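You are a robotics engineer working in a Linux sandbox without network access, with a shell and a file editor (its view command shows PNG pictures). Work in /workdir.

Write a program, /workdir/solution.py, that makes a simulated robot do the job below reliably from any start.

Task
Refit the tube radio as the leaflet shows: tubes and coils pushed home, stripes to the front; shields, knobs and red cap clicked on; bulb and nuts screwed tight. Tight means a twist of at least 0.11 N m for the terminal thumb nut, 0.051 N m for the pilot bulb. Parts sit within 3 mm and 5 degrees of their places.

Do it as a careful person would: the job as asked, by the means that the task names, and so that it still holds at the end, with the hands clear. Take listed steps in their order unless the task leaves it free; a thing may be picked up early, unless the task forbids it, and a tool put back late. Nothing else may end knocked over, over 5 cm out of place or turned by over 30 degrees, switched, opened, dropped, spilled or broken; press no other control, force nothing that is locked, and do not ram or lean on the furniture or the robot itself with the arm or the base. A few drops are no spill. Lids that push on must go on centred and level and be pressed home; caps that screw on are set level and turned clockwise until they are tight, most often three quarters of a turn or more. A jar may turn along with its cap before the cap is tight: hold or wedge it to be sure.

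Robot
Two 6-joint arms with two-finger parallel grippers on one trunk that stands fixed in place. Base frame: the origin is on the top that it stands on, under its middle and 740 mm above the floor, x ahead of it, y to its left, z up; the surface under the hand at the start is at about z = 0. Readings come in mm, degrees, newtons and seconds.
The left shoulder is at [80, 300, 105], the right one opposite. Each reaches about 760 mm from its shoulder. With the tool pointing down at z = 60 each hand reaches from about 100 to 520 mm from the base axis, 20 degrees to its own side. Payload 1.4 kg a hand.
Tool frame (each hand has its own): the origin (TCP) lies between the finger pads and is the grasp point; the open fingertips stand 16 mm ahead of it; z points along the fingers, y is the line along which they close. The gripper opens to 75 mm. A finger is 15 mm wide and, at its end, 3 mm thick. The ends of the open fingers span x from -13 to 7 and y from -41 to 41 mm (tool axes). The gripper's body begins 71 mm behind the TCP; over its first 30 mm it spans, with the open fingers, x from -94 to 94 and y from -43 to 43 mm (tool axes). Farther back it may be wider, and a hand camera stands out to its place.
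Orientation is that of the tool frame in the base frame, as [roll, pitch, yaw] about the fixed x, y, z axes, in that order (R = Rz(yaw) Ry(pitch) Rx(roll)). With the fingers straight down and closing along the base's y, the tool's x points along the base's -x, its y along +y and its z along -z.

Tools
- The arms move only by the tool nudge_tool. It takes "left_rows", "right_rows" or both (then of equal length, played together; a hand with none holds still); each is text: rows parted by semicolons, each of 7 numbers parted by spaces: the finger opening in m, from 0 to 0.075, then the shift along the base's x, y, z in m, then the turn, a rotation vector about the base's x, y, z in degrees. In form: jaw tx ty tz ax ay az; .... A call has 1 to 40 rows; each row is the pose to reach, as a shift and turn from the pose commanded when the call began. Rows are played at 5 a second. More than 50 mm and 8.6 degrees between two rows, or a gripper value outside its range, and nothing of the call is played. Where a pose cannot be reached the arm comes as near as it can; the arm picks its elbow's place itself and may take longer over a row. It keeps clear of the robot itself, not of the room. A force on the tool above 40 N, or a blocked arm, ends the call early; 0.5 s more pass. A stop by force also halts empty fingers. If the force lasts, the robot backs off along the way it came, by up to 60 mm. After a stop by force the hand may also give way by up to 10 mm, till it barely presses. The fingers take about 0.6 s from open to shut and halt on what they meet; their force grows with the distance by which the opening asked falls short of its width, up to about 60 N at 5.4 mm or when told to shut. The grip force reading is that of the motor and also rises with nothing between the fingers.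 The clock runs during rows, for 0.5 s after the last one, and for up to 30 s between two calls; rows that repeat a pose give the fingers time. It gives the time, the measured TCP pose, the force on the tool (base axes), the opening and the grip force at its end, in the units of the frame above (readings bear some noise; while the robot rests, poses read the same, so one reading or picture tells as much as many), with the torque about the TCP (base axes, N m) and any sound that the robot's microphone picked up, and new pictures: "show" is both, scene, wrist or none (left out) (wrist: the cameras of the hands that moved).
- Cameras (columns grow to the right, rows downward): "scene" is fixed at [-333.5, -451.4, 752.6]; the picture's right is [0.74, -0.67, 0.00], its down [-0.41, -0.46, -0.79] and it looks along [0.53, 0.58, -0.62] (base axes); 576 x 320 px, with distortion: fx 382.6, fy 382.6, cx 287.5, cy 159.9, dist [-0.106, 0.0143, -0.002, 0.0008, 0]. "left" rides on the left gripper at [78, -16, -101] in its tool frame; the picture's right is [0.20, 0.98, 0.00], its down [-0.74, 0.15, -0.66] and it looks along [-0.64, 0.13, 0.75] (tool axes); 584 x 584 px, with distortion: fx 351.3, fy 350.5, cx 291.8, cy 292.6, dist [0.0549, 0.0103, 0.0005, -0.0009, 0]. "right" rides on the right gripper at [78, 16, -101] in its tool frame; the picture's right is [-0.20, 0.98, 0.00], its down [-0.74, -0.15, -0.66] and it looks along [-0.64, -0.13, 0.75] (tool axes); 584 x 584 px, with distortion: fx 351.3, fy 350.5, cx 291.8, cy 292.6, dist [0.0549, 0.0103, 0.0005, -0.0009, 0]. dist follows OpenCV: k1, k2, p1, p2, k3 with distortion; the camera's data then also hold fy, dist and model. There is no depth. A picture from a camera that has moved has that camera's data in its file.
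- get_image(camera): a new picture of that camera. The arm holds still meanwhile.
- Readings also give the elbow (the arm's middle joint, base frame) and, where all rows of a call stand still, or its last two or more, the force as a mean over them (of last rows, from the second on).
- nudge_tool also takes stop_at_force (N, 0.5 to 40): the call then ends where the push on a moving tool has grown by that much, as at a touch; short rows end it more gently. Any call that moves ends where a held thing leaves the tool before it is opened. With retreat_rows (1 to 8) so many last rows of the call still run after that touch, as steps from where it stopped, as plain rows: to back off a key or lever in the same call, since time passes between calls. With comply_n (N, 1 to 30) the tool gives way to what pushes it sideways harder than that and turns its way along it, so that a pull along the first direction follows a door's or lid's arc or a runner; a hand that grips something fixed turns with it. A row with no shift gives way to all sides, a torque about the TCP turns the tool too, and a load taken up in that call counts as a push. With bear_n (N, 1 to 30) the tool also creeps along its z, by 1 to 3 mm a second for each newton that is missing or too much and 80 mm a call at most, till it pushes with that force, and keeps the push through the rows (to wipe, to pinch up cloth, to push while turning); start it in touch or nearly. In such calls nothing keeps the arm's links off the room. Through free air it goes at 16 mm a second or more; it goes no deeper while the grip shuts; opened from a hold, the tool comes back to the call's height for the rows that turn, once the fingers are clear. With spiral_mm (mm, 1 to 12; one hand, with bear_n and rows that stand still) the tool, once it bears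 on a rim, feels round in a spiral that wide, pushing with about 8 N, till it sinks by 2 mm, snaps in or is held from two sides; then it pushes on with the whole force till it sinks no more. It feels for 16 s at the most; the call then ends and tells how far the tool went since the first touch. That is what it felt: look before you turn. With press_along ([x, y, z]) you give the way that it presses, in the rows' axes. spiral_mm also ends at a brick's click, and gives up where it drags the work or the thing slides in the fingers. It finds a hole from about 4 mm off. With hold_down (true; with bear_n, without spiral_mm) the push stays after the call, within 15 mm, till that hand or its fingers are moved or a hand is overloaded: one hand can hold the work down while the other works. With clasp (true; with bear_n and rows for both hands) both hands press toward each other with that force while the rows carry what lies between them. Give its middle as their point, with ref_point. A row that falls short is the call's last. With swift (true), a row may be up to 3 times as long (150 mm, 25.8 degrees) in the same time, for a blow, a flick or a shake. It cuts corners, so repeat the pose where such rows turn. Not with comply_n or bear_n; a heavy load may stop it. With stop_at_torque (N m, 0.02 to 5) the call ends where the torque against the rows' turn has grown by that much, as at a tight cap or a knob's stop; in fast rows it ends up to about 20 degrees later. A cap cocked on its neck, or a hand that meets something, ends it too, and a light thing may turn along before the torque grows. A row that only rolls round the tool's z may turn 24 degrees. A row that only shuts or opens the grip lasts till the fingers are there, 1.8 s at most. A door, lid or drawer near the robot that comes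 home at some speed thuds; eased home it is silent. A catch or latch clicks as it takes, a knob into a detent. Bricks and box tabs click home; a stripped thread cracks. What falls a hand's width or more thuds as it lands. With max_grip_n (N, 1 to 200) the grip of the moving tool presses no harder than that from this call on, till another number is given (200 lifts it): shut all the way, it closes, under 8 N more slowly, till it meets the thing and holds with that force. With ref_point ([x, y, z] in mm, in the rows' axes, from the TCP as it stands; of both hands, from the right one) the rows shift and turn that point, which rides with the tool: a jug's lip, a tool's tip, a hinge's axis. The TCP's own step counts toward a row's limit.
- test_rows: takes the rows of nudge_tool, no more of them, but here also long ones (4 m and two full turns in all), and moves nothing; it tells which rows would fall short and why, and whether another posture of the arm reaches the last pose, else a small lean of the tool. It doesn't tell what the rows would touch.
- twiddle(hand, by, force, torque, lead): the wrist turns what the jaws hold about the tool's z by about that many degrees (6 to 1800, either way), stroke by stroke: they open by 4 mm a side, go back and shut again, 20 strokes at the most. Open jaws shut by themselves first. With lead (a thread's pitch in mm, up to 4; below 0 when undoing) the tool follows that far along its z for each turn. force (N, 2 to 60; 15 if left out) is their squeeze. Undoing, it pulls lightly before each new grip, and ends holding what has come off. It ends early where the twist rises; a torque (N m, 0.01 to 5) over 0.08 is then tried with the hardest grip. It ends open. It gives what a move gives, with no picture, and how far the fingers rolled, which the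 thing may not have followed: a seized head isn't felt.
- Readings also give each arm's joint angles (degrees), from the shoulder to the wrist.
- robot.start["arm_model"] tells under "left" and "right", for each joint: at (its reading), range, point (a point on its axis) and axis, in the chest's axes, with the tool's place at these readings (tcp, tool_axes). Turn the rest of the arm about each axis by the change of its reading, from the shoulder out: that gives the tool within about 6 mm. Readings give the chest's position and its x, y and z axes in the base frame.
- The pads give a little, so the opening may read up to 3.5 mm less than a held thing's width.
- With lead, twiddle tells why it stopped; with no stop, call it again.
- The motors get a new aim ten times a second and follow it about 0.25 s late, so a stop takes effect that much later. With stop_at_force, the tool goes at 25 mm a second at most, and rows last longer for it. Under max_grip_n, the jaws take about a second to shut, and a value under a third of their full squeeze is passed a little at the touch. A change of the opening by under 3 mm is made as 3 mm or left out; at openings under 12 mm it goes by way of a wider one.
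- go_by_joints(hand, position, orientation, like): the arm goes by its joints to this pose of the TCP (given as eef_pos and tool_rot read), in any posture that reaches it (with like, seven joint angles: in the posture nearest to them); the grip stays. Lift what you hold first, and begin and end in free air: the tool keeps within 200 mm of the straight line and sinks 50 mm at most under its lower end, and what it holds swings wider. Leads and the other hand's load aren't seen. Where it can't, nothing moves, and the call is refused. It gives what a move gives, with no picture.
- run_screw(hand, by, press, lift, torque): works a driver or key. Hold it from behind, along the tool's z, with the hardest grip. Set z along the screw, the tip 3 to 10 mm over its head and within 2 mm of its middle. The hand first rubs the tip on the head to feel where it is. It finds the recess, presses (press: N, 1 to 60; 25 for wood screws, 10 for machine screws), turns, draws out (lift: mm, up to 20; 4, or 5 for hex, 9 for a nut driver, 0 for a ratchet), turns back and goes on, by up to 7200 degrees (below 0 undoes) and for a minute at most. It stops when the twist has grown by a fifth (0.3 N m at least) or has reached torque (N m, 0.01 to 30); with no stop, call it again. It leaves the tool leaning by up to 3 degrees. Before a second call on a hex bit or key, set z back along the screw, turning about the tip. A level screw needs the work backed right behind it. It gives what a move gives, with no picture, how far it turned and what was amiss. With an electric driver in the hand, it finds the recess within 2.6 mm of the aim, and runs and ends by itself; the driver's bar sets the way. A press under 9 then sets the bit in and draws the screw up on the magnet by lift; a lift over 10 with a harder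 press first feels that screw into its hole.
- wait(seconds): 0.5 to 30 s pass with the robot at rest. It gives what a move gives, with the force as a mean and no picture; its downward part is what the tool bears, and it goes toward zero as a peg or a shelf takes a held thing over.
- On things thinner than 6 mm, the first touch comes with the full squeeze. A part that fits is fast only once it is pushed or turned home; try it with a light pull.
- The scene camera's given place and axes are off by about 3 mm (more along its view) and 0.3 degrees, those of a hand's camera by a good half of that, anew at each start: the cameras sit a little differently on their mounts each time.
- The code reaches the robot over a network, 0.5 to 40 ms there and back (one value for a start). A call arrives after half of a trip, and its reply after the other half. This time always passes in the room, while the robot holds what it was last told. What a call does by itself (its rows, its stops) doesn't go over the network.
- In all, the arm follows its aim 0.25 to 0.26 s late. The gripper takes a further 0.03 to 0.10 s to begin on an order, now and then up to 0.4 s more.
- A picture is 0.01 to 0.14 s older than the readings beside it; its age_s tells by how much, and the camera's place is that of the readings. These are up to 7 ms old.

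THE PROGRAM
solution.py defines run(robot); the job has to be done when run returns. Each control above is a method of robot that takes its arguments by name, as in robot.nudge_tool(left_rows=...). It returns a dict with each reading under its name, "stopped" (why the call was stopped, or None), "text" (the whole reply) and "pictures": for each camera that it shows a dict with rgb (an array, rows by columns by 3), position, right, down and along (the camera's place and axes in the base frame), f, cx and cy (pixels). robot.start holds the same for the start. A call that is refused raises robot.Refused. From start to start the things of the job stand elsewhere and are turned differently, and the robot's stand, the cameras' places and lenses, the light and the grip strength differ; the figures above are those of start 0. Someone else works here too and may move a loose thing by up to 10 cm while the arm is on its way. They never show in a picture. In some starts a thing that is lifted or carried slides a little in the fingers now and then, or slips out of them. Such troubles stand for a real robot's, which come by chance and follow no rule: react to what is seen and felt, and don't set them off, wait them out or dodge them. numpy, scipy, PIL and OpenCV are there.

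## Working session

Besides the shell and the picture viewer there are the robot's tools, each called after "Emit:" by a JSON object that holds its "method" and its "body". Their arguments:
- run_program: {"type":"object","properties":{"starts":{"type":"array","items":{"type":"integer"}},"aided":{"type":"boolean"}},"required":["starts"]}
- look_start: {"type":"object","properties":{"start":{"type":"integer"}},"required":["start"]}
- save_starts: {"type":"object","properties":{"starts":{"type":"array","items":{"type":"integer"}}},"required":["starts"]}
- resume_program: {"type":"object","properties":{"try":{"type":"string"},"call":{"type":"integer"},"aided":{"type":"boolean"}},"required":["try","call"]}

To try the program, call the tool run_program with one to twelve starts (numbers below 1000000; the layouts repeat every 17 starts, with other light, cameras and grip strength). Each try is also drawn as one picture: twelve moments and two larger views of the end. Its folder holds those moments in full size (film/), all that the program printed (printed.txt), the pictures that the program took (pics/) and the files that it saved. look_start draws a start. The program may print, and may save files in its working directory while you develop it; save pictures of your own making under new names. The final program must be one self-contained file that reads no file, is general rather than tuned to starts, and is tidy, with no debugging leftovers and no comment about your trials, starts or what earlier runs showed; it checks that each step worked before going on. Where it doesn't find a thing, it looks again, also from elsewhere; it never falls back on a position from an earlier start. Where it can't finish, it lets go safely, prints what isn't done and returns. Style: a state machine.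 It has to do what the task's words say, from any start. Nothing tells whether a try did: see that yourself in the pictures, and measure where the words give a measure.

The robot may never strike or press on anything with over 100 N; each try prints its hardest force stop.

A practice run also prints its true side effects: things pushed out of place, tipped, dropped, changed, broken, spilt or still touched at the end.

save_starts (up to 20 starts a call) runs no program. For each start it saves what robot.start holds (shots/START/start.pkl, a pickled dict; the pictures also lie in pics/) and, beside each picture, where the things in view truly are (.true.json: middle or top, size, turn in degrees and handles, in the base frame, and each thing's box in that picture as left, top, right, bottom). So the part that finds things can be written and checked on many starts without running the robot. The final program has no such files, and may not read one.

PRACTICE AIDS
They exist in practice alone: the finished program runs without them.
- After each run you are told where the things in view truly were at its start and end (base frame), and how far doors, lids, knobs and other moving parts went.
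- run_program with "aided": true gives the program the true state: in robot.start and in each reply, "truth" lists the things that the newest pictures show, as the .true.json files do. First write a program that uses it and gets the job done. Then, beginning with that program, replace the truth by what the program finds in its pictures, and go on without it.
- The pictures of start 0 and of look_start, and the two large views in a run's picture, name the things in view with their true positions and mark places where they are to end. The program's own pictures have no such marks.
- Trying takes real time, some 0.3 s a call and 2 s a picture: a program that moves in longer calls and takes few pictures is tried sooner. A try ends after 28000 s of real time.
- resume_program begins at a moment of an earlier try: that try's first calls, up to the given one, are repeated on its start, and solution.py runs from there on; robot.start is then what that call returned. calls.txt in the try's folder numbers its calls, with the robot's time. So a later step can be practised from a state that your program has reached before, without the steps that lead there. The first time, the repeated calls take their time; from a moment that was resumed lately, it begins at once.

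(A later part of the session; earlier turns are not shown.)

View /workdir/pics/m.png

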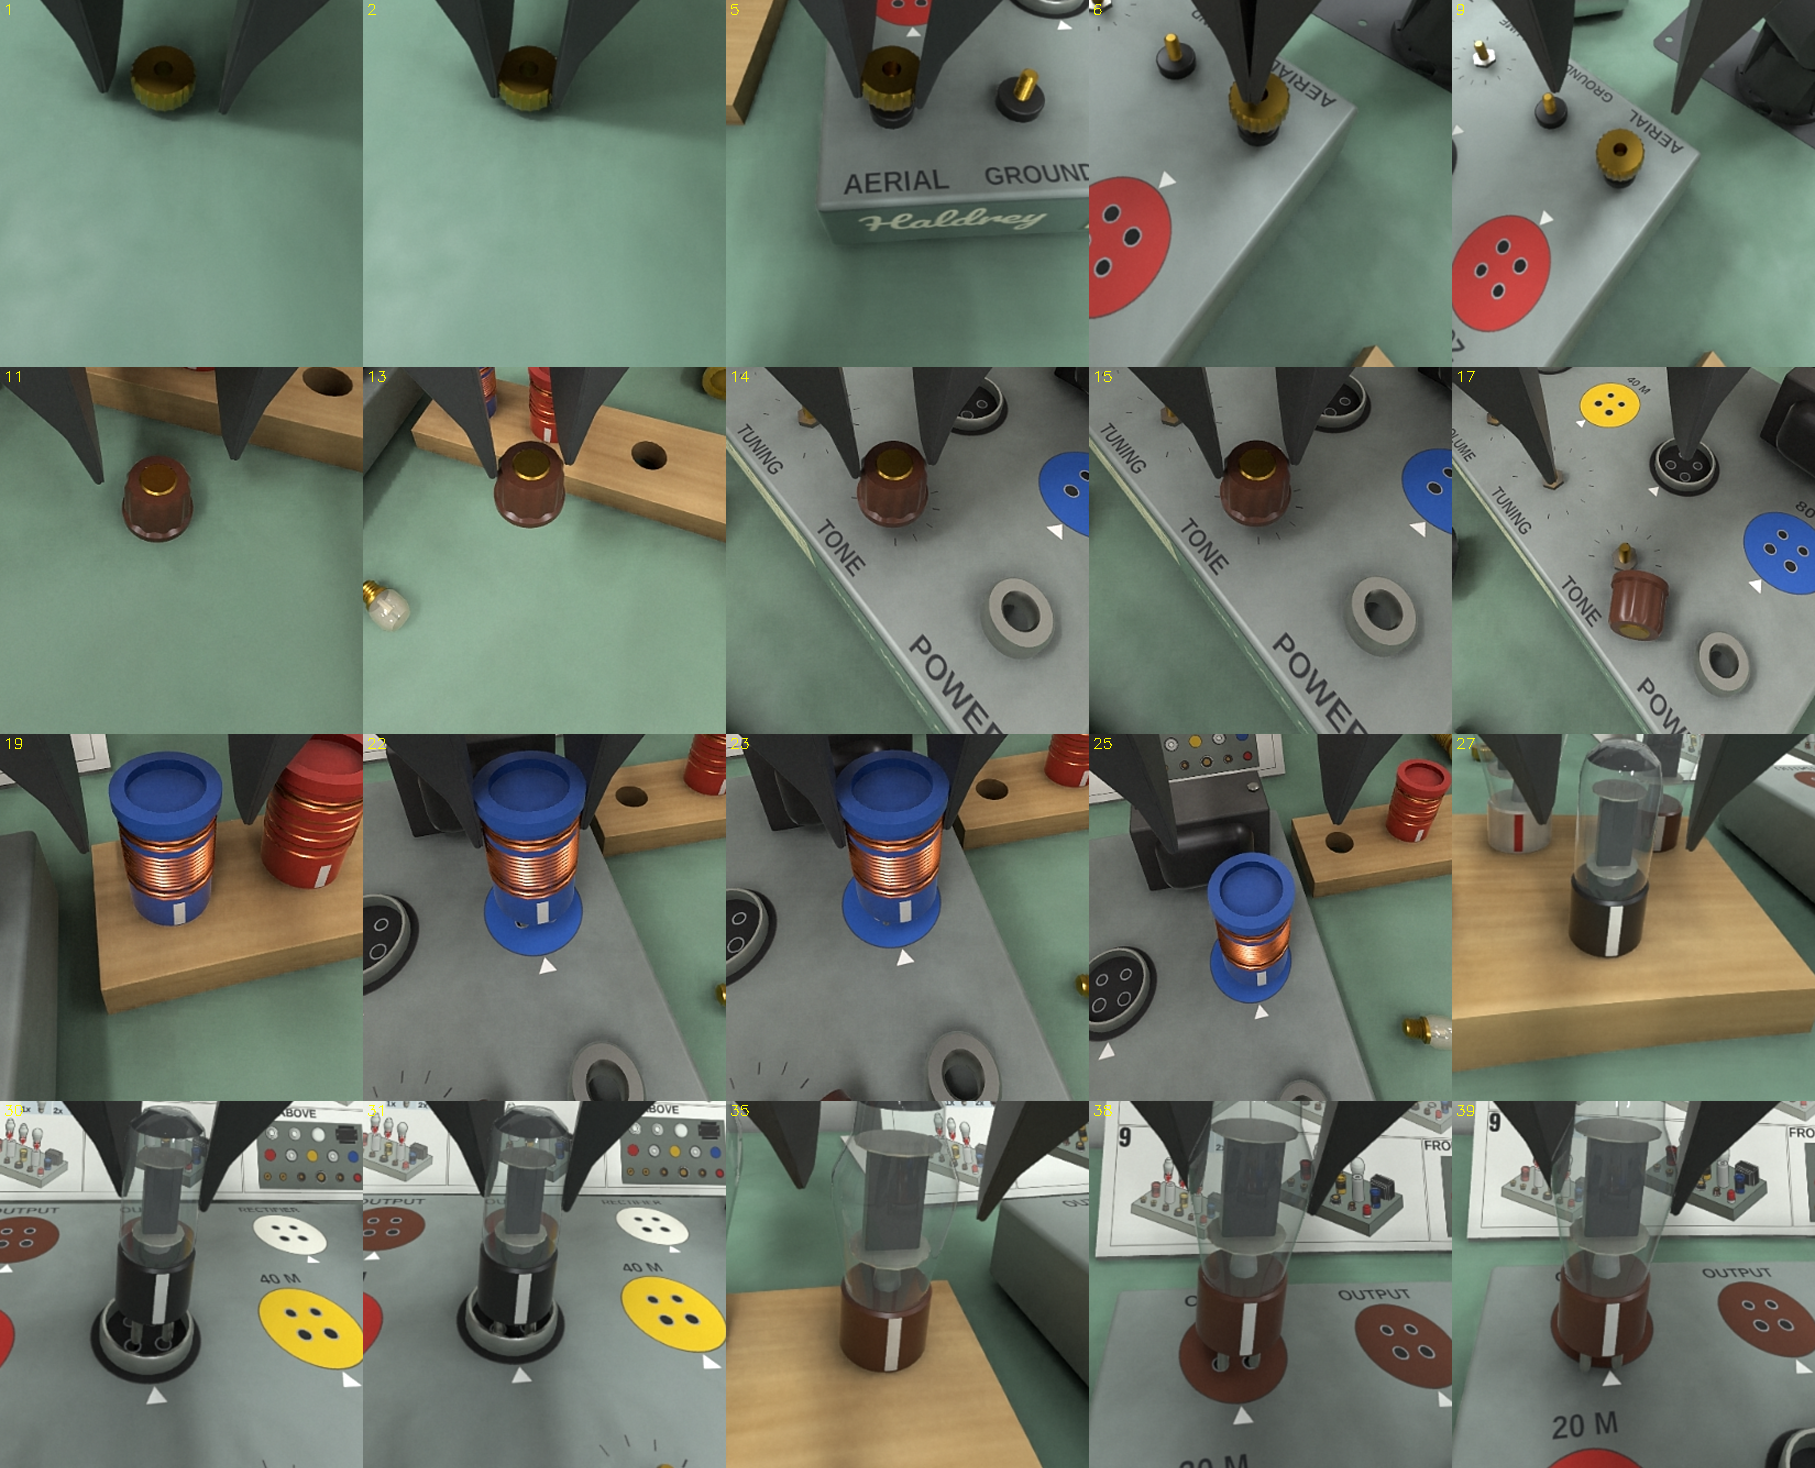

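```bash
cd /workdir; ls; ls src dev runs; cat src/10_geometry.py src/20_kinematics.py
```

```text
dev
pics
runs
shots
solution.py
src
start0
dev:
CAL.pkl
V.pkl
V2.pkl
an1.py
an2.py
ba.py
ba2.py
build.py
cal.py
cal2.py
ex1.py
ex2.py
ex3.py
ex4.py
ex5.py
ex6.py
exlib.py
kin.py
kin0.py
mech.py
ml.py
mont.py
off1.py
rect.py
rect2.py
sol.py

runs:
002_start1
003_start1
004_start1
004_start10
005_start1
006_start1
007_start2
007_start26
007_start46
008_start1

src:
00_head.py
10_geometry.py
20_kinematics.py
30_things.py
40_vision.py
60_arm.py
# ---------------------------------------------------------------------------------- geometry

UP = np.array([0.0, 0.0, 1.0])


def rot(axis, angle):
    """Turns about the coordinate axis 0, 1 or 2; angle may be an array."""
    angle = np.radians(angle)
    i, j = (axis + 1) % 3, (axis + 2) % 3
    out = np.zeros(np.shape(angle) + (3, 3))
    out[..., axis, axis] = 1
    out[..., i, i] = out[..., j, j] = np.cos(angle)
    out[..., j, i] = np.sin(angle)
    out[..., i, j] = -out[..., j, i]
    return out


def from_rotvec(vector):
    return Rotation.from_rotvec(np.array(vector, float), degrees=True).as_matrix()


def to_rotvec(matrix):
    return Rotation.from_matrix(matrix).as_rotvec(degrees=True)


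def pose(place=(0, 0, 0), axes=np.eye(3)):
    place = np.asarray(place, float)
    out = np.zeros(np.broadcast_shapes(place.shape[:-1], axes.shape[:-2]) + (4, 4))
    out[..., :3, :3], out[..., :3, 3], out[..., 3, 3] = axes, place, 1
    return out


def turned(axes, vector):
    return np.einsum('...ij,...j->...i', axes, vector)


def inverse(frame):
    axes = np.swapaxes(frame[..., :3, :3], -1, -2)
    return pose(-turned(axes, frame[..., :3, 3]), axes)


def placed(frame, points):
    """Points given in one frame, expressed in its parent."""
    return np.asarray(points, float) @ frame[:3, :3].T + frame[:3, 3]


def shifted(frame, shift):
    return pose(frame[..., :3, 3] + shift, frame[..., :3, :3])


def twisted(frame, twist):
    """The frame shifted by twist[:3] and turned on the spot by twist[3:]."""
    return pose(frame[:3, 3] + twist[:3], from_rotvec(twist[3:]) @ frame[:3, :3])


def twist_between(start, end):
    turn = to_rotvec(end[..., :3, :3] @ np.swapaxes(start[..., :3, :3], -1, -2))
    return np.concatenate([end[..., :3, 3] - start[..., :3, 3], turn], -1)


def length(vector):
    return np.linalg.norm(vector, axis=-1)


def unit(vector):
    return vector / np.maximum(length(vector), 1e-9)[..., None]


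def heading(vector):
    return np.degrees(np.arctan2(vector[..., 1], vector[..., 0]))


def wrapped(angle):
    return (angle + 180) % 360 - 180


def angle_between(a, b):
    return np.degrees(np.arccos(np.clip(np.sum(a * b, -1), -1, 1)))


def ring(radius, height, angles):
    angles = np.radians(angles)
    return np.stack(np.broadcast_arrays(radius * np.cos(angles), radius * np.sin(angles),
                                        height), -1).astype(float)
# -------------------------------------------------------------------------------- kinematics

SHOULDER = {'left': np.array([60.0, 300.0, 105.0]), 'right': np.array([60.0, -300.0, 105.0])}
JOINT_AXES = (2, 1, 1, 1, 0, 2)
LINKS = np.array([[20, 0, 0], [0, 0, 264], [245, 0, 60], [0, 0, -74], [0, 0, 0],
                  [-44, 0, -166.3]])
LINK_MASSES = ((1, 1.47, (0, 0, 132)), (2, 0.98, (125, 0, 54)), (3, 0.47, (55, 0, -55)),
               (4, 0.4, (0, 0, -5)), (5, 0.7, (-15, 0, -75)))
JOINT_LOW = np.array([-145.0, -84, -84, -174, -84, -114])
JOINT_HIGH = np.array([145.0, 114, 81, -4.5, 84, 114])
STIFFNESS = np.radians([80.0, 80, 80, 10, 10, 10])  # N m per degree
FINGERS_DOWN = np.diag([-1.0, 1.0, -1.0])


def chain(hand, joints):
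    """The pose of the TCP, and each link's origin and axes, for joint angles (..., 6)."""
    axes, place, origins, frames = np.eye(3), SHOULDER[hand], [], []
    for i, axis in enumerate(JOINT_AXES):
        axes = axes @ rot(axis, joints[..., i])
        origins.append(np.broadcast_to(place, axes.shape[:-1]))
        frames.append(axes)
        place = place + axes @ LINKS[i]
    return pose(place, axes @ FINGERS_DOWN), origins, frames


def forward(hand, joints):
    return chain(hand, joints)[0]


def backward(hand, tool):
    """Joint angles for tool poses, elbow up; NaN where a pose is too far off."""
    axes = tool[..., :3, :3]
    wrist = tool[..., :3, 3] + axes @ LINKS[5] - SHOULDER[hand]
    swing = heading(wrist)
    rest = rot(2, -swing) @ axes @ FINGERS_DOWN
    lean = np.degrees(np.arcsin(np.clip(-rest[..., 1, 2], -1, 1)))
    pitch = np.arctan2(rest[..., 0, 2], rest[..., 2, 2])
    roll = np.degrees(np.arctan2(rest[..., 1, 0], rest[..., 1, 1]))
    out = length(wrist[..., :2]) + 74 * np.sin(pitch) - 20
    up = wrist[..., 2] + 74 * np.cos(pitch)
    upper, fore, span = LINKS[1, 2], length(LINKS[2]), np.hypot(out, up)
    span = np.where((span > 30) & (span < upper + fore - 3), span, np.nan)
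    at_shoulder = np.arccos((upper ** 2 + span ** 2 - fore ** 2) / (2 * upper * span))
    at_elbow = np.arccos((upper ** 2 + fore ** 2 - span ** 2) / (2 * upper * fore))
    shoulder = np.degrees(np.arctan2(out, up) - at_shoulder)
    elbow = 180 - np.degrees(at_elbow + np.arctan2(LINKS[2, 0], LINKS[2, 2]))
    return np.stack([swing, shoulder, elbow, np.degrees(pitch) - shoulder - elbow, lean, roll], -1)


def joint_room(joints):
    """Degrees left to the nearest joint limit; negative beyond one or out of reach."""
    return np.nan_to_num(np.minimum(joints - JOINT_LOW, JOINT_HIGH - joints).min(-1), nan=-99)


def joint_torques(hand, joints, force, point):
    """Torques (N m) about the joints from a force that acts at a point of the hand."""
    _, origins, frames = chain(hand, joints)
    return np.array([frames[i][:, axis] @ np.cross(point - origins[i], force) / 1000
                     for i, axis in enumerate(JOINT_AXES)])


def weight_torques(hand, joints):
    _, origins, frames = chain(hand, joints)
    out = np.zeros(np.shape(joints))
    for link, mass, centre in LINK_MASSES:
        at = origins[link] + frames[link] @ centre
        for i in range(1, link + 1):
            lever, axis = at - origins[i], frames[i][..., JOINT_AXES[i]]
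            out[..., i] += 0.00981 * mass * (axis[..., 1] * lever[..., 0]
                                             - axis[..., 0] * lever[..., 1])
    return out


class Calibration:
    """Where a hand and its camera truly are, given the joint readings.

    The values are: shift (3) and tilt (2) of the arm's foot, joint offsets (6), sag of four
    joints per N m of weight, and shift (3) and turn (3) of the camera on its mount.
    """
    EXPECTED = np.r_[np.zeros(11), 0.04, 0.05, 0.35, 0.7, np.zeros(6)]
    SPREAD = np.r_[15, 15, 8, 0.6, 1.2, 2, 1, 1, 3, 3, 3, 0.02, 0.04, 0.15, 0.25,
                   1, 1, 1, 0.12, 0.12, 0.12]
    NOISE = np.diag([0.3, 0.3, 0.2, 0.07, 0.07, 0.07]) ** 2

    def __init__(self, hand, given_mount):
        self.hand, self.given_mount = hand, given_mount
        self.values = self.EXPECTED.copy()
        self.covariance = np.diag(self.SPREAD ** 2)
        self.sightings = []

    def foot(self, values):
        axes = from_rotvec([values[3], values[4], 0])
        return pose(values[:3] + SHOULDER[self.hand] - axes @ SHOULDER[self.hand], axes)

    def bend(self, joints, values):
        return values[5:11] + np.r_[0, values[11:15], 0] * weight_torques(self.hand, joints)

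    def tool(self, joints, values=None):
        values = self.values if values is None else values
        return self.foot(values) @ forward(self.hand, joints + self.bend(joints, values))

    def mount(self, values=None):
        return twisted(self.given_mount, (self.values if values is None else values)[15:])

    def joints(self, tool):
        """The readings at which the hand truly has these poses."""
        true = backward(self.hand, inverse(self.foot(self.values)) @ tool)
        return true - self.bend(true - self.values[5:11], self.values)

    def sensitivity(self, joints):
        """The camera's poses at these readings and their change with each value."""
        def camera(values):
            return self.tool(joints, values) @ self.mount(values)
        now = camera(self.values)
        steps = np.eye(len(self.values)) * 1e-3
        return now, np.stack([twist_between(now, camera(self.values + s)) for s in steps], -1) * 1e3

    def doubt(self, joints):
        """Covariance of the camera's pose at these readings."""
        change = self.sensitivity(joints)[1]
        return change @ self.covariance @ np.swapaxes(change, -1, -2) + self.NOISE

    def learn(self, joints, camera, covariance):
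        """Take in one more measured camera pose."""
        whiten = np.linalg.inv(np.linalg.cholesky(covariance + self.NOISE))
        self.sightings.append((joints, camera, whiten))
        joints, cameras, whiten = (np.array(column) for column in zip(*self.sightings))
        for step in range(3):
            now, change = self.sensitivity(joints)
            miss, change = turned(whiten, twist_between(now, cameras)), whiten @ change
            robust = step > 0 or len(joints) > 6
            weight = 1 / (1 + robust * np.sum(miss ** 2, -1) / 30)
            normal = np.einsum('n,nij,nik->jk', weight, change, change) + np.diag(self.SPREAD ** -2)
            pull = (np.einsum('n,nij,ni->j', weight, change, miss)
                    + (self.EXPECTED - self.values) / self.SPREAD ** 2)
            self.covariance = np.linalg.inv(normal)
            self.values = self.values + self.covariance @ pull
```

```bash
cd /workdir; cat src/00_head.py src/30_things.py src/40_vision.py src/60_arm.py dev/build.py dev/mech.py dev/ex6.py
```

```text
"""Refit the tube radio in the order of its leaflet.

Lengths are in mm, angles in degrees, forces in N; a pose is a 4 x 4 matrix. Each arm is first
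calibrated on the print of the chassis. A state machine (class Job) then takes the parts one by
one: find, plan, pick, carry, fit and check, setting a part down for a new grip where needed.
"""
import itertools
from dataclasses import dataclass, field
from functools import lru_cache

import cv2
import numpy as np
from scipy import ndimage
from scipy.spatial.transform import Rotation
# ------------------------------------------------------------------------------------ things
# A part's frame has z along its axis, the origin in the foot of its body and the stripe at -x.
# The chassis' frame has its origin in the middle of the top plate and its front at -x.

@dataclass(frozen=True)
class Kind:
    name: str
    outline: tuple       # (radius, height, colour up to the next corner), from the foot up
    grips: tuple         # heights at which the TCP may hold it, the best first
    seat: float          # height of its foot over the plate when it is home
    entry: float         # ... when it first meets its socket
    clear: float         # ... when it passes over all that it encloses
    marks: tuple = ()    # circles on its top: (radius, height, colour inside, colour outside)
    stripe: tuple = ()   # (colour, width, from height, to height)
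    pins: float = 0.0
    twist: float = 0.0   # N m that count as tight

    @property
    def height(self):
        return self.outline[-1][1]

    @property
    def radius(self):
        return max(corner[0] for corner in self.outline)

    def radius_at(self, height):
        radii, heights, _ = zip(*self.outline)
        return np.interp(height, heights, radii)


def coil(colour):
    outline = ((16, 0, colour), (16, 14, 'wound'), (16.4, 15, 'wound'), (16.4, 50.9, colour),
               (18, 51, colour), (18, 56, colour))
    return Kind(colour + ' coil', outline, (48,), 0, 14, 14, ((13, 56, 'any', colour),),
                ('white', 4, 1, 11), 14)


def knob(name, colour, skirt, top, inlay):
    outline = ((skirt, 0, colour), (skirt, 3, colour), (skirt - 1, 4, colour), (top, 19, colour))
    return Kind(name, outline, (19,), 3, 16, 16, ((inlay, 19.5, 'brass', colour),))


def tube(name, colour, stripe, base, glass, grips):
    outline = ((base[0], 0, colour), (*base, 'glass'), *((r, z, 'glass') for r, z in glass))
    return Kind(name, outline, grips, 0, 14, 14, (), (stripe, 4, 1, base[1] - 4), 14)


NUT = Kind('thumb nut', ((7, 0, 'brass'), (7, 3.9, 'brass'), (11, 4, 'brass'), (11, 13, 'brass'),
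                         (10, 14, 'brass')), (19,), 5, 19, 19, ((3, 14, 'dark', 'brass'),),
           twist=0.11)
BULB = Kind('pilot bulb', ((2.5, 0, 'brass'), (4.3, 1.5, 'brass'), (4.3, 9.9, 'brass'),
                           (6, 10, 'brass'), (6, 12, 'milky'), (7.5, 14, 'milky'),
                           (7.5, 25, 'milky'), (6, 28, 'milky'), (3.5, 30, 'milky')),
            (30, 26, 22), 2, 12, 12, twist=0.051)
CAP = Kind('red cap', ((13.5, 0, 'metal'), (13.5, 12, 'red'), (13, 12.1, 'red'), (13, 30, 'red'),
                       (10, 36, 'red'), (5, 39, 'red')), (28, 22), 0, 12, 33)
SMALL_KNOB = knob('small knob', 'brown', 12.5, 10, 6)
LARGE_KNOB = knob('large knob', 'dark', 18.5, 16, 9.5)
RED_COIL, YELLOW_COIL, BLUE_COIL = COILS = coil('red'), coil('yellow'), coil('blue')
SLIM_TUBE = tube('slim tube', 'dark', 'white', (14, 24),
                 ((13, 25), (13.5, 60), (11, 68), (5, 74)), (54,))
POWER_TUBE = tube('power tube', 'brown', 'white', (16, 26),
                  ((15, 27), (20, 58), (18, 68), (13, 80), (12.5, 88), (8, 97)), (62,))
RECTIFIER = tube('rectifier tube', 'white', 'red', (16, 26),
                 ((15, 27), (22, 62), (23, 74), (20, 87), (13, 96), (4, 100)), (76,))
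SHIELD = Kind('tube shield', ((20, 0, 'metal'), (20, 76, 'metal'), (16.5, 82, 'metal')),
              (62, 52), 0, 7, 75, ((6, 82, 'any', 'metal'),))

PLATE_HEIGHT = 50.0
# The leaflet's steps 2 to 9, with each part's place on the plate.
STEPS = ((NUT, (-70, 152)), (NUT, (-70, 102)), (BULB, (-70, -148)), (CAP, (-70, -148)),
         (LARGE_KNOB, (-70, -24)), (SMALL_KNOB, (-70, 42)), (SMALL_KNOB, (-70, -88)),
         (BLUE_COIL, (-4, -140)), (YELLOW_COIL, (-4, 0)), (RED_COIL, (-4, 140)),
         (SLIM_TUBE, (-4, -70)), (SLIM_TUBE, (-4, 70)), (SHIELD, (-4, 70)), (SHIELD, (-4, -70)),
         (RECTIFIER, (64, -25)), (POWER_TUBE, (64, 55)), (POWER_TUBE, (64, 130)))
def camera_pose(data):
    axes = np.array([data['right'], data['down'], data['along']], float).T
    return pose(data['position'], Rotation.from_matrix(axes).as_matrix())
# -------------------------------------------------------------------------------------- arms

class Trouble(Exception):
    """A step did not work out."""


class Arm:
    """Moves one hand in true coordinates and keeps track of the pose that was commanded."""
    BACKLASH = 0.11

    def __init__(self, robot, hand):
        self.robot, self.hand = robot, hand
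        self.swing = 0.0
        self.note(robot.start)
        self.aim, self.jaw = self.read_pose, self.width
        camera = camera_pose(robot.start['pictures'][hand])
        self.model = Calibration(hand, inverse(self.read_pose) @ camera)
        self.trim = np.zeros(3)

    def note(self, reply):
        def reading(name):
            return np.array(reply[f'{self.hand}_{name}'])
        self.reply = reply
        axes = Rotation.from_euler('xyz', reading('tool_rot'), degrees=True).as_matrix()
        self.read_pose = pose(reading('eef_pos'), axes)
        self.force, self.torque = reading('ft_force'), reading('ft_torque')
        self.width = float(reading('width'))
        self.joints = backward(self.hand, self.read_pose)
        self.joints[0] += np.clip(self.swing - self.joints[0], -self.BACKLASH, self.BACKLASH)
        self.swing = self.joints[0]

    @property
    def tool(self):
        return self.model.tool(self.joints)

    def send(self, aims, **options):
        """Play commanded poses; False if the robot stopped on the way."""
        for first in range(0, len(aims), 40):
            batch = np.array(aims[first:first + 40])
            rows = twist_between(self.aim, batch) / [1000, 1000, 1000, 1, 1, 1]
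            text = ';'.join(' '.join(f'{v:.5f}' for v in (self.jaw / 1000, *row)) for row in rows)
            self.note(self.robot.nudge_tool(**{self.hand + '_rows': text}, **options))
            self.aim = self.read_pose if self.reply['stopped'] else batch[-1]
            if self.reply['stopped']:
                return False
        return True

    def aim_for(self, tool, force=(0, 0, 0), point=None):
        """The command under which the soft arm stands at this pose and exerts this force."""
        joints = self.model.joints(shifted(tool, self.trim))
        if not np.isfinite(joints).all():
            raise Trouble('the pose is out of reach')
        point = tool[:3, 3] if point is None else point
        return forward(self.hand, joints + joint_torques(self.hand, joints, force, point) / STIFFNESS)

    def glide(self, tool, speed=60, force=(0, 0, 0), point=None, **options):
        """A straight move, at most speed mm a second."""
        twist = twist_between(self.aim, self.aim_for(tool, force, point))
        count = int(max(length(twist[:3]) * 5 / speed, length(twist[3:]) / 4)) + 2
        shares = np.sin(np.linspace(0, np.pi / 2, count + 1)[1:]) ** 2
        return self.send([twisted(self.aim, twist * share) for share in shares], **options)

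    def settle(self, tool, point=(0, 0, 0), within=0.6, tries=5):
        """Work against the joints' friction till a point that rides on the hand is in place."""
        for attempt in range(tries + 1):
            miss = placed(tool, point) - placed(self.tool, point)
            if length(miss * [1, 1, 0.5]) < within or attempt == tries:
                return length(miss)
            self.trim = np.clip(self.trim + 0.6 * miss, -8, 8)
            self.glide(tool)

    def set_jaw(self, opening, **options):
        self.jaw = float(np.clip(opening, 0, 75))
        self.send([self.aim] * 2, **options)
import glob,sys
src='\n\n'.join(open(f).read() for f in sorted(glob.glob('/workdir/src/*.py')))
open('/workdir/dev/sol.py','w').write(src)
if len(sys.argv)>1:
    extra=[] if sys.argv[1]=='final' else sys.argv[1:]
    open('/workdir/solution.py','w').write(src+''.join('\n\n'+open('/workdir/dev/'+e+'.py').read() for e in extra))
import pickle
np.set_printoptions(precision=1, suppress=True, linewidth=170)
F = open('log.txt', 'w'); LOG = []
def pr(*a): print(*a, file=F, flush=True)
STD = ('left_', 'right_', 'chest', 'clock', 'text', 'truth', 'pictures')
def rep(A, tag, ref=None):
    T = A.tool
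    pr(tag, A.reply['clock'], T[:3, 3] if ref is None else twist_between(ref, T), 'F', A.force, A.torque.tolist(), 'w', A.width, A.reply[A.hand+'_grip_force'], {k: v for k, v in A.reply.items() if not k.startswith(STD) and v} or '')
def pic(A): LOG.append((A.hand, None, A.reply, A.robot.get_image(camera=A.hand))); pr('pic', len(LOG)-1); pickle.dump(LOG, open('log.pkl', 'wb'))
def tl(p, yaw, tilt): return pose(p, rot(2, yaw) @ rot(1, -tilt) @ FINGERS_DOWN)
def go(A, T):
    a = A.model.joints(T); a0 = backward(A.hand, A.aim); n = 2
    if joint_room(a) < -2: pr('LIMIT', a)
    while True:
        P = forward(A.hand, a0+(a-a0)*(np.sin(np.linspace(0, np.pi/2, n+1))**2)[:, None]); d = twist_between(P[:-1], P[1:])
        if length(d[:, :3]).max() < 48 and length(d[:, 3:]).max() < 8.4: break
        n += 1
    A.trim = np.zeros(3); A.send(list(P[1:]))
def arms(robot, s=1):
    out = []
    for h in SHOULDER:
        A = Arm(robot, h); A.model.given_mount, A.model.values, A.model.covariance = pickle.load(open('/workdir/dev/CAL.pkl', 'rb'))[s, h]; out.append(A)
    return out
def pick(A, T, jaw, up, lift=None):
    A.jaw = jaw; go(A, shifted(T, [0, 0, up])); pic(A); A.glide(T); A.settle(T); pic(A); G = A.tool; A.set_jaw(0); rep(A, 'grip', T); pic(A); A.glide(shifted(T, [0, 0, lift or up])); pic(A)
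    return G
def press(A, T, above, forces):
    S = shifted(T, [0, 0, above]); A.glide(S, 40); A.settle(S); rep(A, 'over', T); pic(A)
    for f in forces:
        z = A.tool[2, 3]-T[2, 3]; A.glide(shifted(T, [0, 0, z]), 20, (0, 0, -f)); rep(A, f'press {f}', T)
    A.glide(A.tool); rep(A, 'relax', T); pic(A)
def leave(A, jaw, up):
    A.set_jaw(jaw); pic(A); A.glide(shifted(A.tool, [0, 0, up])); A.aim = A.read_pose; pic(A)
def run(robot):
    L, R = arms(robot); C = np.array([275, 110, 50.])
    L.glide(shifted(L.tool, [-40, 0, 40])); go(L, tl([83, 487, 120], 83, 0))
    pick(L, tl([83, 487, 19], 83, 0), 40, 35, 100)
    T = tl(C+[-70, 152, 5+19], -15, 0); go(L, shifted(T, [0, 0, 50])); press(L, T, 18, [4]*6)
    for i in range(2):
        L.note(robot.twiddle(hand='left', by=1080, force=20, torque=0.15, lead=1)); L.aim = L.read_pose; rep(L, 'twiddle', T); pic(L)
    leave(L, 40, 60); go(L, tl([200, 330, 200], 0, 25))
    pr('KNOB'); go(R, tl([282, -182, 120], 30, 0)); pick(R, tl([282, -182, 19], 30, 0), 45, 35, 110)
    T = tl(C+[-70, -88, 3+19], 60, 0); go(R, shifted(T, [0, 0, 55])); press(R, T, 18, [4]*5+[8, 12, 16, 20, 25, 30]); leave(R, 45, 70)
    pr('COIL'); pick(R, tl([360, -117, 68], -1, 10), 55, 50, 75)
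    T = tl(C+[-4, -140, 48], 0, 10); go(R, shifted(T, [0, 0, 50])); press(R, T, 18, [4]*5+[8, 12, 16, 20, 25, 30]); leave(R, 55, 60)
    go(R, tl([250, -250, 160], 0, 20))
    pr('SLIM'); pick(L, tl([270, 405, 74], -27, 30), 50, 60, 120)
    T = tl(C+[-4, 70, 54], -20, 30); go(L, shifted(T, [0, 0, 90])); press(L, T, 18, [4]*5+[8, 12, 16, 20, 25, 30]); leave(L, 50, 90)
    pr('POWER'); pick(L, tl([336, 362, 82], -27, 30), 62, 80, 140)
    T = tl(C+[64, 130, 62], -20, 30); go(L, shifted(T, [0, 0, 110])); press(L, T, 18, [4]*5+[8, 12, 16, 20, 25, 30]); leave(L, 62, 90)
```

View /workdir/start0/pics/000_scene.png

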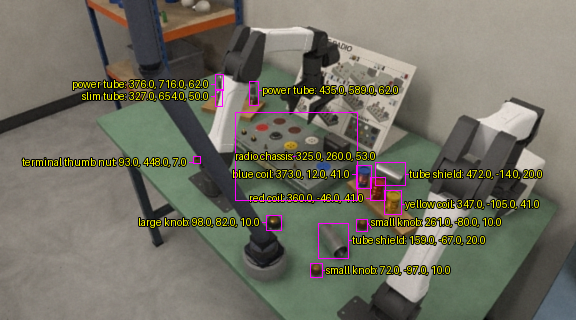

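```bash
cd /workdir; cat runs/008_start1/log.txt | cut -c1-330 | head -60; cat runs/008_start1/calls.txt | head -50; ls runs/008_start1 shots/1 shots/1/pics; cat dev/ml.py
```

```text
pic 0
pic 1
grip 10.4 [-0.2 -0.4 -0.5 -0.  -0.1 -0.3] F [ 0.1  1.6 -0.5] [0.03, -0.02, 0.02] w 19.2 56.9 {"left joints allow a turn about the tool's z of": [120.0, -130.0]}
pic 2
pic 3
over 22.6 [-0.3 -0.5 17.7 -0.  -0.1  0.1] F [ 0.3  0.2 -0.8] [-0.01, -0.04, 0.04] w 19.2 57.1 {"left joints allow a turn about the tool's z of": [130.0, -130.0]}
pic 4
press 4 23.8 [-0.5 -0.1 13.6  0.1  0.2  0.1] F [-0.3  0.8  0.3] [-0.03, 0.01, -0.01] w 19.2 57.5 {"left joints allow a turn about the tool's z of": [130.0, -130.0]}
press 4 25.0 [-1.4 -0.  11.5  0.2  0.3  0.1] F [0.2 0.3 1.2] [0.0, 0.03, -0.01] w 19.2 56.7 {"left joints allow a turn about the tool's z of": [130.0, -130.0]}
press 4 26.0 [-1.  -0.4  8.8  0.1  0.1  0.1] F [3.5 0.  1.5] [0.03, 0.09, -0.04] w 19.2 56.6 {"left joints allow a turn about the tool's z of": [130.0, -130.0]}
press 4 26.9 [-0.9 -0.   7.3  0.2  0.2  0. ] F [0.1 0.2 0.7] [0.02, 0.01, -0.02] w 19.2 56.6 {"left joints allow a turn about the tool's z of": [130.0, -130.0]}
press 4 27.9 [-0.9 -0.   6.2  0.2  0.1  0. ] F [0.9 0.1 1.3] [0.0, 0.07, 0.0] w 19.2 57.0 {"left joints allow a turn about the tool's z of": [130.0, -130.0]}
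press 4 28.8 [-0.9 -0.   6.1  0.2  0.1  0.1] F [-0.1 -0.3  3.5] [0.04, -0.04, 0.01] w 19.2 56.5 {"left joints allow a turn about the tool's z of": [130.0, -130.0]}
relax 29.8 [-1.1  0.   6.5  0.2  0.2  0. ] F [-0.1  0.6 -0.1] [0.08, 0.05, 0.04] w 19.2 57.2 {"left joints allow a turn about the tool's z of": [130.0, -130.0]}
pic 5
twiddle 111.1 [   1.8   -1.8   19.6    2.1    1.6 -136.3] F [0.9 0.1 0.1] [0.02, -0.02, 0.02] w 0.3 0.0 {'stopped': 'the grip shut on nothing', 'fingers rolled': 111.0, 'strokes': 3}
pic 6
twiddle 113.2 [   1.8   -1.8   19.6    2.1    1.6 -136.3] F [ 0.9  0.7 -0.8] [0.0, 0.0, 0.0] w 0.3 0.0 {'stopped': 'the jaws are shut, and hold nothing'}
pic 7
pic 8
pic 9
KNOB
pic 10
pic 11
grip 132.5 [ 1.3 -1.2 12.9 -0.6 -3.6 -0.6] F [-4.2 -2.7 14.9] [0.18, -0.94, -0.14] w 24.0 57.1 {"right joints allow a turn about the tool's z of": [120.0, -130.0]}
pic 12
pic 13
over 144.1 [-1.2 -0.6 26.4  0.8 -0.4  0. ] F [-1.8 -1.2  6.4] [-0.03, -0.03, -0.02] w 24.0 56.8 {"right joints allow a turn about the tool's z of": [110.0, -130.0]}
pic 14
press 4 145.1 [-0.8 -0.2 26.3  0.4  0.3  0. ] F [-2.3 -4.1  4.5] [-0.05, 0.01, -0.05] w 24.0 57.3 {"right joints allow a turn about the tool's z of": [110.0, -130.0]}
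press 4 146.1 [-0.8 -0.1 26.3  0.4  0.3 -0. ] F [-0.7 -1.5  6.5] [-0.07, -0.02, 0.03] w 24.0 57.3 {"right joints allow a turn about the tool's z of": [110.0, -130.0]}
press 4 147.0 [-0.8 -0.2 26.4  0.4  0.3 -0. ] F [-0.4 -2.4  5.3] [-0.04, -0.02, -0.03] w 24.0 56.8 {"right joints allow a turn about the tool's z of": [110.0, -130.0]}
press 4 147.9 [-0.8 -0.2 26.4  0.4  0.3 -0. ] F [-0.9 -1.5  6.3] [-0.09, 0.02, 0.02] w 24.0 56.7 {"right joints allow a turn about the tool's z of": [110.0, -130.0]}
press 4 148.9 [-0.8 -0.2 26.4  0.4  0.3 -0. ] F [-1.7 -2.5  6.1] [-0.04, -0.01, -0.02] w 24.0 56.8 {"right joints allow a turn about the tool's z of": [110.0, -130.0]}
press 8 150.2 [-0.9 -0.  25.8  0.3  0.3 -0. ] F [-1.  -0.8 10. ] [-0.08, -0.04, 0.01] w 24.0 56.7 {"right joints allow a turn about the tool's z of": [110.0, -130.0]}
press 12 151.5 [-0.8 -0.1 25.5  0.4  0.2 -0. ] F [ 0.  -0.2 15. ] [-0.07, -0.08, 0.03] w 24.0 57.1 {"right joints allow a turn about the tool's z of": [110.0, -130.0]}
press 16 152.9 [-1.4  0.2 24.9  0.4  0.5 -0. ] F [-2.4 -3.5 18.2] [-0.11, -0.12, -0.05] w 24.0 57.5 {"right joints allow a turn about the tool's z of": [110.0, -130.0]}
press 20 154.2 [-1.3  0.1 24.5  0.5  0.4 -0.1] F [ 0.7  0.2 24.7] [-0.19, -0.08, 0.01] w 24.0 57.0 {"right joints allow a turn about the tool's z of": [110.0, -130.0]}
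press 25 155.5 [-1.6 -0.7 23.   0.1  0.6 -0.1] F [-0.9 -1.6 26.9] [-0.17, -0.15, 0.0] w 24.0 56.9 {"right joints allow a turn about the tool's z of": [110.0, -130.0]}
press 30 157.1 [-1.9 -1.2 18.8 -0.7  1.  -0.1] F [-0.2 -3.  29.1] [-0.14, -0.14, -0.06] w 24.0 56.7 {"right joints allow a turn about the tool's z of": [110.0, -130.0]}
relax 159.0 [-1.8 -0.1 26.2  0.4  0.6 -0. ] F [2.5 4.7 8.2] [-0.09, -0.03, -0.05] w 24.0 56.9 {"right joints allow a turn about the tool's z of": [110.0, -130.0]}
pic 15
pic 16
pic 17
COIL
pic 18
pic 19
grip 169.1 [-0.3 -0.5  0.   0.1  0.2  0.3] F [ 1.4  0.4 -0.2] [-0.05, 0.02, 0.0] w 34.2 57.0 {"right joints allow a turn about the tool's z of": [80.0, -160.0]}
pic 20
pic 21
over 174.2 [-0.3 -0.2 17.2 -0.2  0.8  0.3] F [0.6 1.8 0.4] [0.01, 0.04, -0.03] w 34.2 57.3 {"right joints allow a turn about the tool's z of": [60.0, -180.0]}
pic 22
press 4 175.5 [-1.6 -1.8 13.5 -0.5  1.   0.1] F [-0.8 -0.9  1.9] [0.03, 0.04, 0.01] w 34.2 57.2 {"right joints allow a turn about the tool's z of": [60.0, -180.0]}
press 4 176.5 [-1.9 -2.1 13.4 -0.2  0.7  0. ] F [0.7 0.5 5.2] [-0.08, 0.02, 0.0] w 34.2 56.9 {"right joints allow a turn about the tool's z of": [60.0, -180.0]}
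press 4 177.4 [-1.8 -2.  13.2 -0.2  0.7 -0. ] F [ 0.1 -0.3  4.5] [-0.01, 0.0, 0.02] w 34.2 57.5 {"right joints allow a turn about the tool's z of": [60.0, -180.0]}
press 4 178.3 [-1.9 -2.2 13.4 -0.2  0.7 -0. ] F [0.8 3.2 4.5] [-0.06, 0.01, 0.01] w 34.2 56.9 {"right joints allow a turn about the tool's z of": [60.0, -180.0]}
press 4 179.3 [-2.  -2.1 13.4 -0.2  0.7  0.1] F [-2.4 -2.8  2. ] [0.02, -0.01, 0.05] w 34.2 56.8 {"right joints allow a turn about the tool's z of": [60.0, -180.0]}
press 8 180.6 [-2.3 -2.2 12.9 -0.1  0.7  0.1] F [ 0.1 -0.3  7.4] [-0.02, -0.03, 0.0] w 34.2 57.0 {"right joints allow a turn about the tool's z of": [60.0, -180.0]}
press 12 182.0 [-2.3 -2.2 12.2 -0.1  0.7  0.2] F [-0.8 -1.4  9.7] [-0.04, -0.03, -0.04] w 34.2 57.5 {"right joints allow a turn about the tool's z of": [60.0, -180.0]}
press 16 183.3 [-2.5 -1.8 11.9 -0.3  1.2  0.2] F [-0.9 -0.7 14.1] [-0.01, -0.03, 0.04] w 34.2 56.6 {"right joints allow a turn about the tool's z of": [60.0, -180.0]}
1 1.8 s nudge_tool
2 5.5 s nudge_tool
3 6.9 s nudge_tool
4 7.0 s get_image
5 8.3 s nudge_tool
6 9.2 s nudge_tool
7 9.3 s get_image
8 10.4 s nudge_tool
9 10.4 s get_image
10 13.0 s nudge_tool
11 13.0 s get_image
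12 17.4 s nudge_tool
13 18.9 s nudge_tool
14 19.9 s nudge_tool
15 20.8 s nudge_tool
16 21.7 s nudge_tool
17 22.6 s nudge_tool
18 22.7 s get_image
19 23.8 s nudge_tool
20 25.0 s nudge_tool
21 26.0 s nudge_tool
22 26.9 s nudge_tool
23 27.9 s nudge_tool
24 28.8 s nudge_tool
25 29.8 s nudge_tool
26 29.8 s get_image
27 111.1 s twiddle
28 111.2 s get_image
29 113.2 s twiddle
30 113.2 s get_image
31 114.4 s nudge_tool
32 114.4 s get_image
33 116.2 s nudge_tool
34 116.2 s get_image
35 122.5 s nudge_tool
36 124.3 s nudge_tool
37 125.2 s nudge_tool
38 125.2 s get_image
39 126.6 s nudge_tool
40 127.5 s nudge_tool
41 128.5 s nudge_tool
42 129.4 s nudge_tool
43 130.3 s nudge_tool
44 131.3 s nudge_tool
45 131.3 s get_image
46 132.5 s nudge_tool
47 132.5 s get_image
48 135.2 s nudge_tool
49 135.3 s get_image
50 137.7 s nudge_tool
runs/008_start1:
calls.txt
film
film.png
log.pkl
log.txt
pics
printed.txt
solution.py

shots/1:
pics
start.pkl

shots/1/pics:
000_left.json
000_left.png
000_left.true.json
000_right.json
000_right.png
000_right.true.json
000_scene.json
000_scene.png
000_scene.true.json
import pickle,cv2,numpy as np,sys,glob
L=pickle.load(open(glob.glob(f'/workdir/runs/{sys.argv[1]}*/log.pkl')[0],'rb'));cols=int(sys.argv[2]);sc=float(sys.argv[3]);c=[int(v) for v in sys.argv[4].split(',')]
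ims=[]
for i in map(int,sys.argv[5:]):
    im=cv2.resize(L[i][3]['pictures'][L[i][0]]['rgb'][::-1,::-1,::-1][c[1]:c[3],c[0]:c[2]],None,fx=sc,fy=sc,interpolation=cv2.INTER_CUBIC);cv2.putText(im,str(i),(3,14),0,.5,(0,255,255),1);ims.append(im)
while len(ims)%cols: ims.append(ims[0]*0)
cv2.imwrite('/workdir/pics/m.png',np.vstack([np.hstack(ims[i:i+cols]) for i in range(0,len(ims),cols)]))
```

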